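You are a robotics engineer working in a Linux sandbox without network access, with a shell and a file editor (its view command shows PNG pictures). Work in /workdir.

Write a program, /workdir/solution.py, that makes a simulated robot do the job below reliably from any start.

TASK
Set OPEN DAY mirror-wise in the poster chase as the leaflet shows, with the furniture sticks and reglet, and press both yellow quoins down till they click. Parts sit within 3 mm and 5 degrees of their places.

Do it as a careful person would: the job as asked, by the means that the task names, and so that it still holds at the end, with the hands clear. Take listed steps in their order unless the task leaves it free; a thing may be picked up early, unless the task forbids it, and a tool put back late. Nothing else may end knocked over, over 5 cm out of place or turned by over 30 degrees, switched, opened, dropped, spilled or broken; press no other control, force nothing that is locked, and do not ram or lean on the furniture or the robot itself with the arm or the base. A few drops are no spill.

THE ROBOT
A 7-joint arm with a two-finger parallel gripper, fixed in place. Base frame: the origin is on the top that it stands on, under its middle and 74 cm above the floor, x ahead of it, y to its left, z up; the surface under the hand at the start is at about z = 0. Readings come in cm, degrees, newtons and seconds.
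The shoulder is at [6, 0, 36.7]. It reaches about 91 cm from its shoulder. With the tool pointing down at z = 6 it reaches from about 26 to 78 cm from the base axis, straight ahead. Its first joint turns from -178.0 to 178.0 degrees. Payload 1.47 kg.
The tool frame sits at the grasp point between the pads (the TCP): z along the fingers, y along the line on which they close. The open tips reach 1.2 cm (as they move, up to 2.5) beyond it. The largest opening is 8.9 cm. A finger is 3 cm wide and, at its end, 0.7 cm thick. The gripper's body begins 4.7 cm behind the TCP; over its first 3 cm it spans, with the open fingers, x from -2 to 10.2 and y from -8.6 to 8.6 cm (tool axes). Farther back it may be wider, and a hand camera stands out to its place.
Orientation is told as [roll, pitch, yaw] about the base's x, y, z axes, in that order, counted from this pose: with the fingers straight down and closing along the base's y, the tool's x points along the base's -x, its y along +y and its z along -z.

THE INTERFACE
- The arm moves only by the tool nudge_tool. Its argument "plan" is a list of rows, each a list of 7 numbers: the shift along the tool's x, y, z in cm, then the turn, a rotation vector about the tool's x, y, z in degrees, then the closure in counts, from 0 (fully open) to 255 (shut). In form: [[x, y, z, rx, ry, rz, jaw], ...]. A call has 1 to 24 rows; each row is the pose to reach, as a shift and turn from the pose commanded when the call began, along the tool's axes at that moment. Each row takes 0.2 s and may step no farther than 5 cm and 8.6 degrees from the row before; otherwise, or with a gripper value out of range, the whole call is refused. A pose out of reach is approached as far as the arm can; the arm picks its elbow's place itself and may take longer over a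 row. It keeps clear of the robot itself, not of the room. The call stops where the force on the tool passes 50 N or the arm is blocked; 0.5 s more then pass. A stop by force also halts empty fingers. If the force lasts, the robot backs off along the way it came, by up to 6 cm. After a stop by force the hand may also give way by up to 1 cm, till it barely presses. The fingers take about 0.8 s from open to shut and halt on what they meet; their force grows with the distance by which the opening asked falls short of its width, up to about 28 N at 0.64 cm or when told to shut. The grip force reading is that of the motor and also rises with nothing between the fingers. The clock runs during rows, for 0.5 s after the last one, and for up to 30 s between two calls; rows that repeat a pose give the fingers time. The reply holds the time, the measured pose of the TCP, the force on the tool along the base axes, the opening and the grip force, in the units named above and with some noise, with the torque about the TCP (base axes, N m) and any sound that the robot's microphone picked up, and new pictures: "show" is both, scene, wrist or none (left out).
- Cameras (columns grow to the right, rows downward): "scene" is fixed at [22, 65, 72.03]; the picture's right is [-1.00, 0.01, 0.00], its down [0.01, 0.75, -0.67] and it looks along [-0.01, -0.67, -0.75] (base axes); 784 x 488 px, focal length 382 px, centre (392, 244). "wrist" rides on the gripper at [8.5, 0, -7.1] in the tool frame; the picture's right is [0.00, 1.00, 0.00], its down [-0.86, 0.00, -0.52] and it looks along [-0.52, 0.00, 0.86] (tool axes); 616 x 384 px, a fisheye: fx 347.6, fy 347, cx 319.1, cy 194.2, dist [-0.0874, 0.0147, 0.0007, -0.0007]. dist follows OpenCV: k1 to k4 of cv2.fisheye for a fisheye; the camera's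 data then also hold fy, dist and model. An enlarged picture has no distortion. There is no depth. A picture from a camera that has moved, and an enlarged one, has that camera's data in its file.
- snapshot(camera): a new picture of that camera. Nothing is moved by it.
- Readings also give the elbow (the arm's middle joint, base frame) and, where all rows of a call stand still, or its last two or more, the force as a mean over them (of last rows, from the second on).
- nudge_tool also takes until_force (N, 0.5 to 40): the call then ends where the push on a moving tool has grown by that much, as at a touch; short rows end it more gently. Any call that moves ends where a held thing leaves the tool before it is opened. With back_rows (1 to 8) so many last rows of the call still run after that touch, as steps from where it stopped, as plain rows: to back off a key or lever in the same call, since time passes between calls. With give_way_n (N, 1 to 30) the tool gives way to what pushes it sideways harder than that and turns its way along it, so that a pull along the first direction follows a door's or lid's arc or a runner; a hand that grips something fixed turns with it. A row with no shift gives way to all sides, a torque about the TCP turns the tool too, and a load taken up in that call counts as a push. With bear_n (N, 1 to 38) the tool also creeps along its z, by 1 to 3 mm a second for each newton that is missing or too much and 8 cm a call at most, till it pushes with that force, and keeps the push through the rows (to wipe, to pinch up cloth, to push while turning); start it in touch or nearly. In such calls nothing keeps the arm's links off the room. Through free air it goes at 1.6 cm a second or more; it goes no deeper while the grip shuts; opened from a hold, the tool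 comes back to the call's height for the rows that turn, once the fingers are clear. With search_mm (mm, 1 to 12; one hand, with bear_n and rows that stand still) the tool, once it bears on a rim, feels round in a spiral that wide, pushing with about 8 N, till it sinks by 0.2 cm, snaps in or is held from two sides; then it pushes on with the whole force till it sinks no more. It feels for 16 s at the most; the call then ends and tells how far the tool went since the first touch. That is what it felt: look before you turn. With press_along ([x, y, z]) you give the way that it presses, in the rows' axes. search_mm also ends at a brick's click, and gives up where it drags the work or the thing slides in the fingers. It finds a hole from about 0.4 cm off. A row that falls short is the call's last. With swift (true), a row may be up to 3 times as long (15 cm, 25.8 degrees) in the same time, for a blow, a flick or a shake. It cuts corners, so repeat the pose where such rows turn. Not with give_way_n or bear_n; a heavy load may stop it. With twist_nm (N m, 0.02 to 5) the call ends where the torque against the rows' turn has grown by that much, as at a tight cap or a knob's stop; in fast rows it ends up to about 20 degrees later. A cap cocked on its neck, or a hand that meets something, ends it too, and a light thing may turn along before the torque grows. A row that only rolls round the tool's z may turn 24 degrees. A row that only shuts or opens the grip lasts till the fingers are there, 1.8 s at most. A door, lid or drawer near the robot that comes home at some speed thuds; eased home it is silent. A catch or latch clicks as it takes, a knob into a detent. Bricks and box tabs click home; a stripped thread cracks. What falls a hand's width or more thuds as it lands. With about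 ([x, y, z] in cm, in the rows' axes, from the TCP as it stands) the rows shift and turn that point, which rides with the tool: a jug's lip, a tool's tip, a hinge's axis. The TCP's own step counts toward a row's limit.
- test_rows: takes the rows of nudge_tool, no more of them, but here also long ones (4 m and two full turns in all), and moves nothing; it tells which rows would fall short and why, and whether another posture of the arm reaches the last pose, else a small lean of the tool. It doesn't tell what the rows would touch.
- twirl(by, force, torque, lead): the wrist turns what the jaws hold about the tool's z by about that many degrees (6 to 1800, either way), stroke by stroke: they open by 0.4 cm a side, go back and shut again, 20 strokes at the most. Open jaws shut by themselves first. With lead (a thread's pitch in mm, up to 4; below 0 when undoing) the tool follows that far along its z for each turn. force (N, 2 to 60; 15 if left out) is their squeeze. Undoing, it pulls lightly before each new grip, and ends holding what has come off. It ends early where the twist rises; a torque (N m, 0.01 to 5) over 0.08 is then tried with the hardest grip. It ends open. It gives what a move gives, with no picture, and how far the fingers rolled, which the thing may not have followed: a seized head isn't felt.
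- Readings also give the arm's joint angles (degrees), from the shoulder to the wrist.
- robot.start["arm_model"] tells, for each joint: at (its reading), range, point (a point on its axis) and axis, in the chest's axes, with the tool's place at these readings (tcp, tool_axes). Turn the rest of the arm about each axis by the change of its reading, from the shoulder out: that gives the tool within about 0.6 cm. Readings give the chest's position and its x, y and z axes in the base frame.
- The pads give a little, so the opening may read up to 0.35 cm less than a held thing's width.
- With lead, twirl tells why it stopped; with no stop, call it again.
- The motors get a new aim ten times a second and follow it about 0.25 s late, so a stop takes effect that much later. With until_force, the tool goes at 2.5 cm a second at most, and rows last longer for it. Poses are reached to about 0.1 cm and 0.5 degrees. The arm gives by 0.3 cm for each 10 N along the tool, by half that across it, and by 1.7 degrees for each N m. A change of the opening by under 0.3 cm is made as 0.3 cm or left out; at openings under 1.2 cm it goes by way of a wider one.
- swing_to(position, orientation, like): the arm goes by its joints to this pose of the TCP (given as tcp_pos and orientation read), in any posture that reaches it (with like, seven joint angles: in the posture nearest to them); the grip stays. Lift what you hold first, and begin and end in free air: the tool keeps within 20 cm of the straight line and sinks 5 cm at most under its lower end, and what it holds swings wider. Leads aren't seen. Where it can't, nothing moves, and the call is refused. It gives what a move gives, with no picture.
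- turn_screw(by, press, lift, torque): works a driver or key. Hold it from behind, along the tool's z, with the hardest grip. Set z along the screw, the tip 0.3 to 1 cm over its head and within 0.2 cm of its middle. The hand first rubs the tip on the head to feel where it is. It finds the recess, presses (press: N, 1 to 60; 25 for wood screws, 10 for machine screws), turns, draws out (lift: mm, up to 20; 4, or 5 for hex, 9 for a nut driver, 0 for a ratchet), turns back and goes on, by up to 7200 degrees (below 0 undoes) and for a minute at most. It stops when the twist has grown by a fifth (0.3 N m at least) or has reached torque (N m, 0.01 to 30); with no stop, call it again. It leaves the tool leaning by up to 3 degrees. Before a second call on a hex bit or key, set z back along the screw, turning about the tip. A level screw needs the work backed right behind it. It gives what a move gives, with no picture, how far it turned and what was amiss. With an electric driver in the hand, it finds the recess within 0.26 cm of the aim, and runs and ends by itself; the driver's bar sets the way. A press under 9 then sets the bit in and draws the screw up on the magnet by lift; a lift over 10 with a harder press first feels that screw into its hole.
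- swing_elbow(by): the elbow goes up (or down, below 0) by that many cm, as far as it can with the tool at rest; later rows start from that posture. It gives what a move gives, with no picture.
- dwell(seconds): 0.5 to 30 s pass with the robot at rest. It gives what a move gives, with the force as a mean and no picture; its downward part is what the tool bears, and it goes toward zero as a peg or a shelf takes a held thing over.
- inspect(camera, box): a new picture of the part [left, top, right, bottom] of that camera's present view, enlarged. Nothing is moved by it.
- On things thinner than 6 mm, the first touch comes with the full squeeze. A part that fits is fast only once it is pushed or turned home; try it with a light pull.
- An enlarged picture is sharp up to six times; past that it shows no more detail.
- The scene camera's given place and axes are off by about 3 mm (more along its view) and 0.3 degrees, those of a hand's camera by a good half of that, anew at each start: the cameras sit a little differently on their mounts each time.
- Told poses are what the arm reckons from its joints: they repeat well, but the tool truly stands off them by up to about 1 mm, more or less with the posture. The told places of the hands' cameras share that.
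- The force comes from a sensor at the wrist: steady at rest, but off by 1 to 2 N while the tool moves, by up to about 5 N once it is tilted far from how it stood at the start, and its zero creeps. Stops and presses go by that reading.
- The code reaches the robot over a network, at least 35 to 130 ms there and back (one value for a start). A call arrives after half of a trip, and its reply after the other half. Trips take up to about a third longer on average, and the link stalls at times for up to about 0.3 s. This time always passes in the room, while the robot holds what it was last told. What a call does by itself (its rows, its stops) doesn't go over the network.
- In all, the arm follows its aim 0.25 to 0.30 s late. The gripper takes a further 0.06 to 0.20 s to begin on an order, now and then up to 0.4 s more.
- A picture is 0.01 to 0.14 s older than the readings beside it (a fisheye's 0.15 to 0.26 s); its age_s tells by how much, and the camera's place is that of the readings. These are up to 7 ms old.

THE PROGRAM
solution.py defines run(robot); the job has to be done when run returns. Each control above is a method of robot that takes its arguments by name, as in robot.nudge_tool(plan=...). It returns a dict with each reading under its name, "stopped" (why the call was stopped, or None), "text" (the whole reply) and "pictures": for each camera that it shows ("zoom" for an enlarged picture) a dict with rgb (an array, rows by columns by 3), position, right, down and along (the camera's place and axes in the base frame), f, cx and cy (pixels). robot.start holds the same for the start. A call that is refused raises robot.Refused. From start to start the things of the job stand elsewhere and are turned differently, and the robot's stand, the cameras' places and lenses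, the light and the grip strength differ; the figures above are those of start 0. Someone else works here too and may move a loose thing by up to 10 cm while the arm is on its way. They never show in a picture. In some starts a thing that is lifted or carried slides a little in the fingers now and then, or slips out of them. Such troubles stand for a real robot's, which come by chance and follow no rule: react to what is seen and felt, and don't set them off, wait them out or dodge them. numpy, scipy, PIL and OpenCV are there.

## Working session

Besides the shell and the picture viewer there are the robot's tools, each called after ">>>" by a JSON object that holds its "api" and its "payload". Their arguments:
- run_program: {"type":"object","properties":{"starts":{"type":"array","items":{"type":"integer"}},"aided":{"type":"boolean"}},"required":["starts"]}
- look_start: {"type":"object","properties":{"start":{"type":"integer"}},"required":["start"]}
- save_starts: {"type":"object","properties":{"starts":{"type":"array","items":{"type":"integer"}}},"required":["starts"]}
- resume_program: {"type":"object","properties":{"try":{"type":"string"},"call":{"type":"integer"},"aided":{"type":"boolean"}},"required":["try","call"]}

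Start 0 reads:
clock: 0.0
tcp_pos: [46.16, 3.01, 26.97]
orientation: [0.2, 0.0, -0.1]
wrist_force: [0.0, 0.0, 0.0]
ft_torque: [0.0, 0.0, 0.0]
gripper_width: 8.87
grip_force: 0.1
joint angles: [83.6, -33.3, -72.8, 134.1, -36.2, 62.2, -147.3]
elbow: [9.29, -15.3, 62.01]
chest position: [0.01, -0.0, 36.7]
chest axes: [[1.0, -0.0004, 0.0], [0.0004, 1.0, 0.0], [0.0, 0.0, 1.0]]
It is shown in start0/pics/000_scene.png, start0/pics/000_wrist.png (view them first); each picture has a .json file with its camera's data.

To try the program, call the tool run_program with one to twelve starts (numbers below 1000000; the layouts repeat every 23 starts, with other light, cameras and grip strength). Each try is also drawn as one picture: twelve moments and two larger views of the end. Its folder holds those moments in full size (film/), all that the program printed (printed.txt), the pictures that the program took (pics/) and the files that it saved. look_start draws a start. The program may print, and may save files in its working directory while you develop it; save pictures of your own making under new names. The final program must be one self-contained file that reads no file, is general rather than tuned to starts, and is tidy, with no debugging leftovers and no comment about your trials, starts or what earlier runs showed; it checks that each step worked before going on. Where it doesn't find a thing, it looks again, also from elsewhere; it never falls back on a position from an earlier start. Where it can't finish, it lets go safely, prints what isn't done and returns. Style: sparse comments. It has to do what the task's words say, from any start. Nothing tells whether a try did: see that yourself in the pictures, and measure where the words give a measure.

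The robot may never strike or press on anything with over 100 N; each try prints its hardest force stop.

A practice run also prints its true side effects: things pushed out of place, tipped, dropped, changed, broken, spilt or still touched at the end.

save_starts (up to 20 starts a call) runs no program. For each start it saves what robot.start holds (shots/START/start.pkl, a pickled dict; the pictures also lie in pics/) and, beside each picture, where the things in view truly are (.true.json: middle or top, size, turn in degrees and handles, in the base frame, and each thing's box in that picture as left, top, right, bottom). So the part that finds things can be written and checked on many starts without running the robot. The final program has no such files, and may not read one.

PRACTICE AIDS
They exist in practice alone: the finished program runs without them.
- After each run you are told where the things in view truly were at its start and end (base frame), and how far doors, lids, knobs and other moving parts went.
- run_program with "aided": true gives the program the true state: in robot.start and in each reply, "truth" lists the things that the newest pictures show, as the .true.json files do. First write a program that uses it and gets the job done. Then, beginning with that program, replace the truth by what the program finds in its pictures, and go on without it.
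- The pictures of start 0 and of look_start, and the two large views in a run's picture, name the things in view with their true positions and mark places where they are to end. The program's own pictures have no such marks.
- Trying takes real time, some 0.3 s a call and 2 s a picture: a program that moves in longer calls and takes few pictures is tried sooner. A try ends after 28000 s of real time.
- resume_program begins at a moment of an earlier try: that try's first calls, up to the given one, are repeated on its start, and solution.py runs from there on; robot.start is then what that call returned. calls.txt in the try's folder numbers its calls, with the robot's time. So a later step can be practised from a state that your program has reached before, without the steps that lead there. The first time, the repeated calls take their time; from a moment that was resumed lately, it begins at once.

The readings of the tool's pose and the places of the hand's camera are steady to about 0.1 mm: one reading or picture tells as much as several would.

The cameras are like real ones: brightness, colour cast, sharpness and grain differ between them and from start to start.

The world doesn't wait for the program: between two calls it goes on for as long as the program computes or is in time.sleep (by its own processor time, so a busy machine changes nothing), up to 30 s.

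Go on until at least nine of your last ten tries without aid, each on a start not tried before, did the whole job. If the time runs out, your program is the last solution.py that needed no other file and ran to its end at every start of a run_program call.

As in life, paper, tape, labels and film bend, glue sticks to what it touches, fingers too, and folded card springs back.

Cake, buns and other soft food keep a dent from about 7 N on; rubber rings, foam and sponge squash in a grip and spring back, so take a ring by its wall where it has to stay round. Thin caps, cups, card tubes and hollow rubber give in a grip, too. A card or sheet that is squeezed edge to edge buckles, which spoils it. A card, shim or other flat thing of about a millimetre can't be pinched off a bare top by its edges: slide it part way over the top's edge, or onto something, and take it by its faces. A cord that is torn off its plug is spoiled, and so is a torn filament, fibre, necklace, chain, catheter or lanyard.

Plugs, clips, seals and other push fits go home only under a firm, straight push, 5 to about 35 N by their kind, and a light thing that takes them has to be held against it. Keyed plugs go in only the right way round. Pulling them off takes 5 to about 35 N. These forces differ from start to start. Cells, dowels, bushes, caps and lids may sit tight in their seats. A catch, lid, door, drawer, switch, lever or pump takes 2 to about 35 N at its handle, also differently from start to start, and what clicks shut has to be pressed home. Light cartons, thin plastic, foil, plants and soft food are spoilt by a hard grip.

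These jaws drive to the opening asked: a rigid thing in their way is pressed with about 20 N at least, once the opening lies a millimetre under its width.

```bash
cd /workdir; ls -laR . | head -50; cat start0/pics/*.json; nproc; free -g; python3 -c "import cv2, numpy, scipy; print(cv2.__version__, numpy.__version__, scipy.__version__)"
```

```text
.:
total 16
drwxr-xr-x  4 agent agent 4096 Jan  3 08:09 .
drwxr-xr-x 22 root  root  4096 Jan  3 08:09 ..
drwxr-xr-x  2 agent agent 4096 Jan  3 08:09 pics
drwxr-xr-x  3 agent agent 4096 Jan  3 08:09 start0

./pics:
total 8
drwxr-xr-x 2 agent agent 4096 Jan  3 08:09 .
drwxr-xr-x 4 agent agent 4096 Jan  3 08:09 ..

./start0:
total 12
drwxr-xr-x 3 agent agent 4096 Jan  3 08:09 .
drwxr-xr-x 4 agent agent 4096 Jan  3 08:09 ..
drwxr-xr-x 2 agent agent 4096 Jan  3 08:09 pics

./start0/pics:
total 924
drwxr-xr-x 2 agent agent   4096 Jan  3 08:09 .
drwxr-xr-x 3 agent agent   4096 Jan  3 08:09 ..
-rw-r--r-- 1 agent agent    193 Jan  1  1970 000_scene.json
-rw-r--r-- 1 agent agent 570038 Jan  1  1970 000_scene.png
-rw-r--r-- 1 agent agent    268 Jan  1  1970 000_wrist.json
-rw-r--r-- 1 agent agent 352328 Jan  1  1970 000_wrist.png
{"position": [22.0, 65.0, 72.03], "right": [-0.9999, 0.0113, 0.0], "down": [0.0084, 0.7456, -0.6663], "along": [-0.0075, -0.6663, -0.7457], "f": 382.5, "cx": 392.0, "cy": 244.0, "age_s": 0.025}{"position": [37.48, 3.03, 34.05], "right": [0.0018, 1.0, 0.0042], "down": [0.8545, -0.0038, 0.5195], "along": [0.5195, 0.0027, -0.8545], "f": 347.6, "cx": 319.1, "cy": 194.2, "fy": 347.0, "dist": [-0.0874, 0.0147, 0.0007, -0.0007], "model": "fisheye", "age_s": 0.168}2
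               total        used        free      shared  buff/cache   available
Mem:               3           0           3           0           0           3
Swap:              0           0           0
4.12.0 2.3.5 1.16.1
```

View /workdir/start0/pics/000_scene.png

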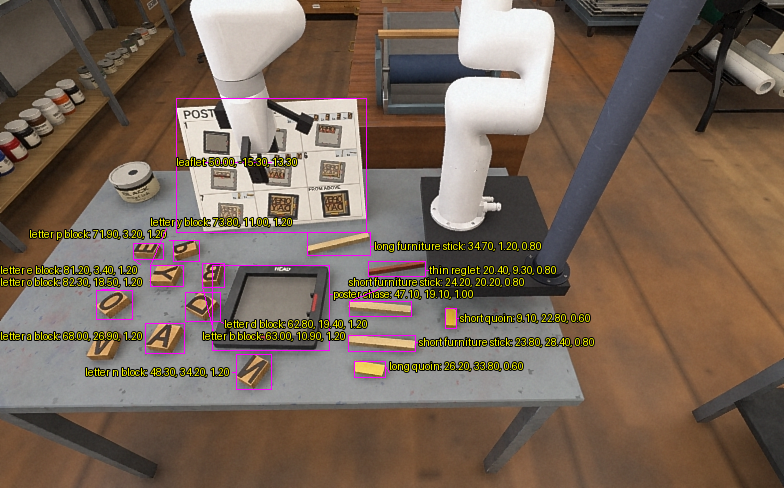

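View /workdir/start0/pics/000_wrist.png

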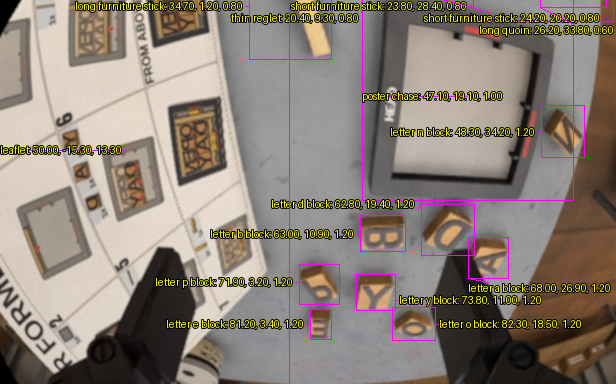

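>>> {"api": "save_starts", "payload": {"starts": [0,1,2,3,4,5,6,7,8,9,10,11]}}

```text
shots/0: start.pkl, pics/000_scene.true.json, pics/000_wrist.true.json
shots/1: start.pkl, pics/000_scene.true.json, pics/000_wrist.true.json
shots/2: start.pkl, pics/000_scene.true.json, pics/000_wrist.true.json
shots/3: start.pkl, pics/000_scene.true.json, pics/000_wrist.true.json
shots/4: start.pkl, pics/000_scene.true.json, pics/000_wrist.true.json
shots/5: start.pkl, pics/000_scene.true.json, pics/000_wrist.true.json
shots/6: start.pkl, pics/000_scene.true.json, pics/000_wrist.true.json
shots/7: start.pkl, pics/000_scene.true.json, pics/000_wrist.true.json
shots/8: start.pkl, pics/000_scene.true.json, pics/000_wrist.true.json
shots/9: start.pkl, pics/000_scene.true.json, pics/000_wrist.true.json
shots/10: start.pkl, pics/000_scene.true.json, pics/000_wrist.true.json
shots/11: start.pkl, pics/000_scene.true.json, pics/000_wrist.true.json
```

>>> {"api": "look_start", "payload": {"start": 1}}

```text
clock: 0.0
tcp_pos: [33.16, 39.01, 25.26]
orientation: [0.0, 0.0, -0.1]
wrist_force: [0.0, 0.0, 0.0]
ft_torque: [0.0, 0.0, 0.0]
gripper_width: 8.88
grip_force: 0.2
joint angles: [49.7, 6.2, 5.6, 122.5, -0.8, 51.4, -124.2]
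elbow: [10.99, 6.69, 65.3]
chest position: [0.03, 0.0, 36.71]
chest axes: [[1.0, -0.0004, 0.0], [0.0004, 1.0, 0.0], [0.0, 0.0, 1.0]]
pictures: runs/002_start1/pics/000_scene.png, runs/002_start1/pics/000_wrist.png
```

>>> {"api": "save_starts", "payload": {"starts": [12,13,14,15,16,17,18,19,20,21,22]}}

```text
shots/12: start.pkl, pics/000_scene.true.json, pics/000_wrist.true.json
shots/13: start.pkl, pics/000_scene.true.json, pics/000_wrist.true.json
shots/14: start.pkl, pics/000_scene.true.json, pics/000_wrist.true.json
shots/15: start.pkl, pics/000_scene.true.json, pics/000_wrist.true.json
shots/16: start.pkl, pics/000_scene.true.json, pics/000_wrist.true.json
shots/17: start.pkl, pics/000_scene.true.json, pics/000_wrist.true.json
shots/18: start.pkl, pics/000_scene.true.json, pics/000_wrist.true.json
shots/19: start.pkl, pics/000_scene.true.json, pics/000_wrist.true.json
shots/20: start.pkl, pics/000_scene.true.json, pics/000_wrist.true.json
start 21: the simulator could not run this start; take another
shots/22: start.pkl, pics/000_scene.true.json, pics/000_wrist.true.json
```

```bash
cd /workdir; ls -R shots/0; python3 -c "
import json,pickle
d=json.load(open('shots/0/pics/000_scene.true.json'))
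print(type(d))
for x in (d if isinstance(d,list) else d.items()): print(x)
s=pickle.load(open('shots/0/start.pkl','rb'))
for k,v in s.items():
    if k!='pictures': print(k,v)
for k,v in s['pictures'].items():
    print(k,{a:(b if a!='rgb' else b.shape) for a,b in v.items()})
"
```

```text
shots/0:
pics
start.pkl

shots/0/pics:
000_scene.json
000_scene.png
000_scene.true.json
000_wrist.json
000_wrist.png
000_wrist.true.json
<class 'dict'>
('time_s', 0.0)
('things', [{'name': 'poster chase', 'centre': [47.1, 19.1, 1.0], 'size': [20.9, 20.1, 2.0], 'yaw': 178.0, 'tilt': 0, 'foot_top_z': [0.0, 2.0], 'box': [212, 265, 329, 350]}, {'name': 'letter o block', 'centre': [82.3, 18.5, 1.2], 'size': [3.7, 5.1, 2.3], 'yaw': -35.0, 'tilt': 0, 'foot_top_z': [0.0, 2.3], 'box': [96, 290, 132, 319]}, {'name': 'letter p block', 'centre': [71.9, 3.2, 1.2], 'size': [3.2, 5.1, 2.3], 'yaw': -64.0, 'tilt': 0, 'foot_top_z': [0.0, 2.3], 'box': [173, 240, 199, 261]}, {'name': 'letter e block', 'centre': [81.2, 3.4, 1.2], 'size': [2.9, 5.1, 2.3], 'yaw': 87.0, 'tilt': 0, 'foot_top_z': [0.0, 2.3], 'box': [133, 243, 163, 259]}, {'name': 'letter n block', 'centre': [48.3, 34.2, 1.2], 'size': [3.6, 5.1, 2.3], 'yaw': -28.0, 'tilt': 0, 'foot_top_z': [0.0, 2.3], 'box': [236, 354, 271, 389]}, {'name': 'letter d block', 'centre': [62.8, 19.4, 1.2], 'size': [4.2, 5.1, 2.3], 'yaw': 62.0, 'tilt': 0, 'foot_top_z': [0.0, 2.3], 'box': [185, 292, 220, 321]}, {'name': 'letter a block', 'centre': [68.0, 26.9, 1.2], 'size': [4.7, 5.1, 2.3], 'yaw': 171.0, 'tilt': 0, 'foot_top_z': [0.0, 2.3], 'box': [145, 323, 184, 353]}, {'name': 'letter y block', 'centre': [73.8, 11.0, 1.2], 'size': [4.5, 5.1, 2.3], 'yaw': 88.0, 'tilt': 0, 'foot_top_z': [0.0, 2.3], 'box': [150, 265, 183, 286]}, {'name': 'short furniture stick', 'centre':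 [23.8, 28.4, 0.8], 'size': [13.5, 1.6, 1.6], 'yaw': -7.0, 'tilt': 0, 'foot_top_z': [0.0, 1.6], 'box': [348, 335, 415, 351]}, {'name': 'short furniture stick', 'centre': [24.2, 20.2, 0.8], 'size': [13.5, 1.6, 1.6], 'yaw': 174.0, 'tilt': 0, 'foot_top_z': [0.0, 1.6], 'box': [349, 301, 411, 316]}, {'name': 'thin reglet', 'centre': [20.4, 9.3, 0.8], 'size': [13.5, 0.8, 1.6], 'yaw': -170.0, 'tilt': 0, 'foot_top_z': [0.0, 1.6], 'box': [368, 261, 425, 276]}, {'name': 'long furniture stick', 'centre': [34.7, 1.2, 0.8], 'size': [15.6, 1.6, 1.6], 'yaw': 17.0, 'tilt': 0, 'foot_top_z': [0.0, 1.6], 'box': [307, 232, 370, 255]}, {'name': 'long quoin', 'centre': [26.2, 33.8, 0.6], 'size': [5.8, 1.3, 2.1], 'yaw': -10.0, 'tilt': 90, 'foot_top_z': [0.0, 1.3], 'box': [354, 361, 385, 377]}, {'name': 'short quoin', 'centre': [9.1, 22.8, 0.6], 'size': [1.3, 4.2, 2.1], 'yaw': 172.0, 'tilt': 90, 'foot_top_z': [0.0, 1.3], 'box': [445, 308, 456, 328]}, {'name': 'leaflet', 'centre': [50.0, -15.3, 13.3], 'size': [42.0, 19.3, 26.5], 'yaw': -174.0, 'tilt': 0, 'foot_top_z': [0.0, 26.5], 'box': [176, 98, 366, 232]}, {'name': 'letter b block', 'centre': [63.0, 10.9, 1.2], 'size': [3.4, 5.1, 2.3], 'yaw': -176.0, 'tilt': 0, 'foot_top_z': [0.0, 2.3], 'box': [202, 263, 224, 287]}])
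stopped None
text clock: 0.0
tcp_pos: [46.16, 3.01, 26.97]
orientation: [0.2, 0.0, -0.1]
wrist_force: [0.0, 0.0, 0.0]
ft_torque: [0.0, 0.0, 0.0]
gripper_width: 8.87
grip_force: 0.1
joint angles: [83.6, -33.3, -72.8, 134.1, -36.2, 62.2, -147.3]
elbow: [9.29, -15.3, 62.01]
chest position: [0.01, -0.0, 36.7]
chest axes: [[1.0, -0.0004, 0.0], [0.0004, 1.0, 0.0], [0.0, 0.0, 1.0]]
clock 0.0
tcp_pos [46.16, 3.01, 26.97]
orientation [0.2, 0.0, -0.1]
wrist_force [0.0, 0.0, 0.0]
ft_torque [0.0, 0.0, 0.0]
gripper_width 8.87
grip_force 0.1
joint angles [83.6, -33.3, -72.8, 134.1, -36.2, 62.2, -147.3]
elbow [9.29, -15.3, 62.01]
chest position [0.01, -0.0, 36.7]
chest axes [[1.0, -0.0004, 0.0], [0.0004, 1.0, 0.0], [0.0, 0.0, 1.0]]
arm_model {'at': [83.57, -33.3, -72.83, 134.08, -36.16, 62.16, -147.29], 'range': [[-175.0, 175.0], [-116.0, 118.0], [-175.0, 175.0], [-3.0, 181.0], [-175.0, 175.0], [-95.0, 178.0], [-175.0, 175.0]], 'point': [[6.0, 0.0, 0.0], [6.0, 0.0, 0.0], [4.2, -15.98, 24.49], [9.33, -15.26, 25.34], [39.76, -1.15, 14.95], [39.76, -1.15, 14.95], [46.16, 2.98, 5.26]], 'axis': [[0.0, 0.0, 1.0], [-0.9937, 0.1121, 0.0], [-0.0615, -0.5455, 0.8358], [-0.2039, 0.8266, 0.5245], [0.7447, 0.4788, -0.465], [-0.5396, 0.8419, 0.0027], [0.0005, 0.0035, -1.0]], 'slides': [False, False, False, False, False, False, False], 'tcp': [46.17, 3.03, -9.72], 'tool_axes': [[-1.0, 0.0009, -0.0005], [0.0009, 1.0, 0.0035], [0.0005, 0.0035, -1.0]]}
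scene {'position': array([22.  , 65.  , 72.03]), 'right': array([-0.9999,  0.0113,  0.    ]), 'down': array([ 0.0084,  0.7456, -0.6663]), 'along': array([-0.0075, -0.6663, -0.7457]), 'f': 382.5, 'cx': 392.0, 'cy': 244.0, 'age_s': 0.025, 'rgb': (488, 784, 3)}
wrist {'position': array([37.48,  3.03, 34.05]), 'right': array([0.0018, 1.    , 0.0042]), 'down': array([ 0.8545, -0.0038,  0.5195]), 'along': array([ 0.5195,  0.0027, -0.8545]), 'f': 347.6, 'cx': 319.1, 'cy': 194.2, 'fy': 347.0, 'dist': array([-0.0874,  0.0147,  0.0007, -0.0007]), 'model': 'fisheye', 'age_s': 0.168, 'rgb': (384, 616, 3)}
```

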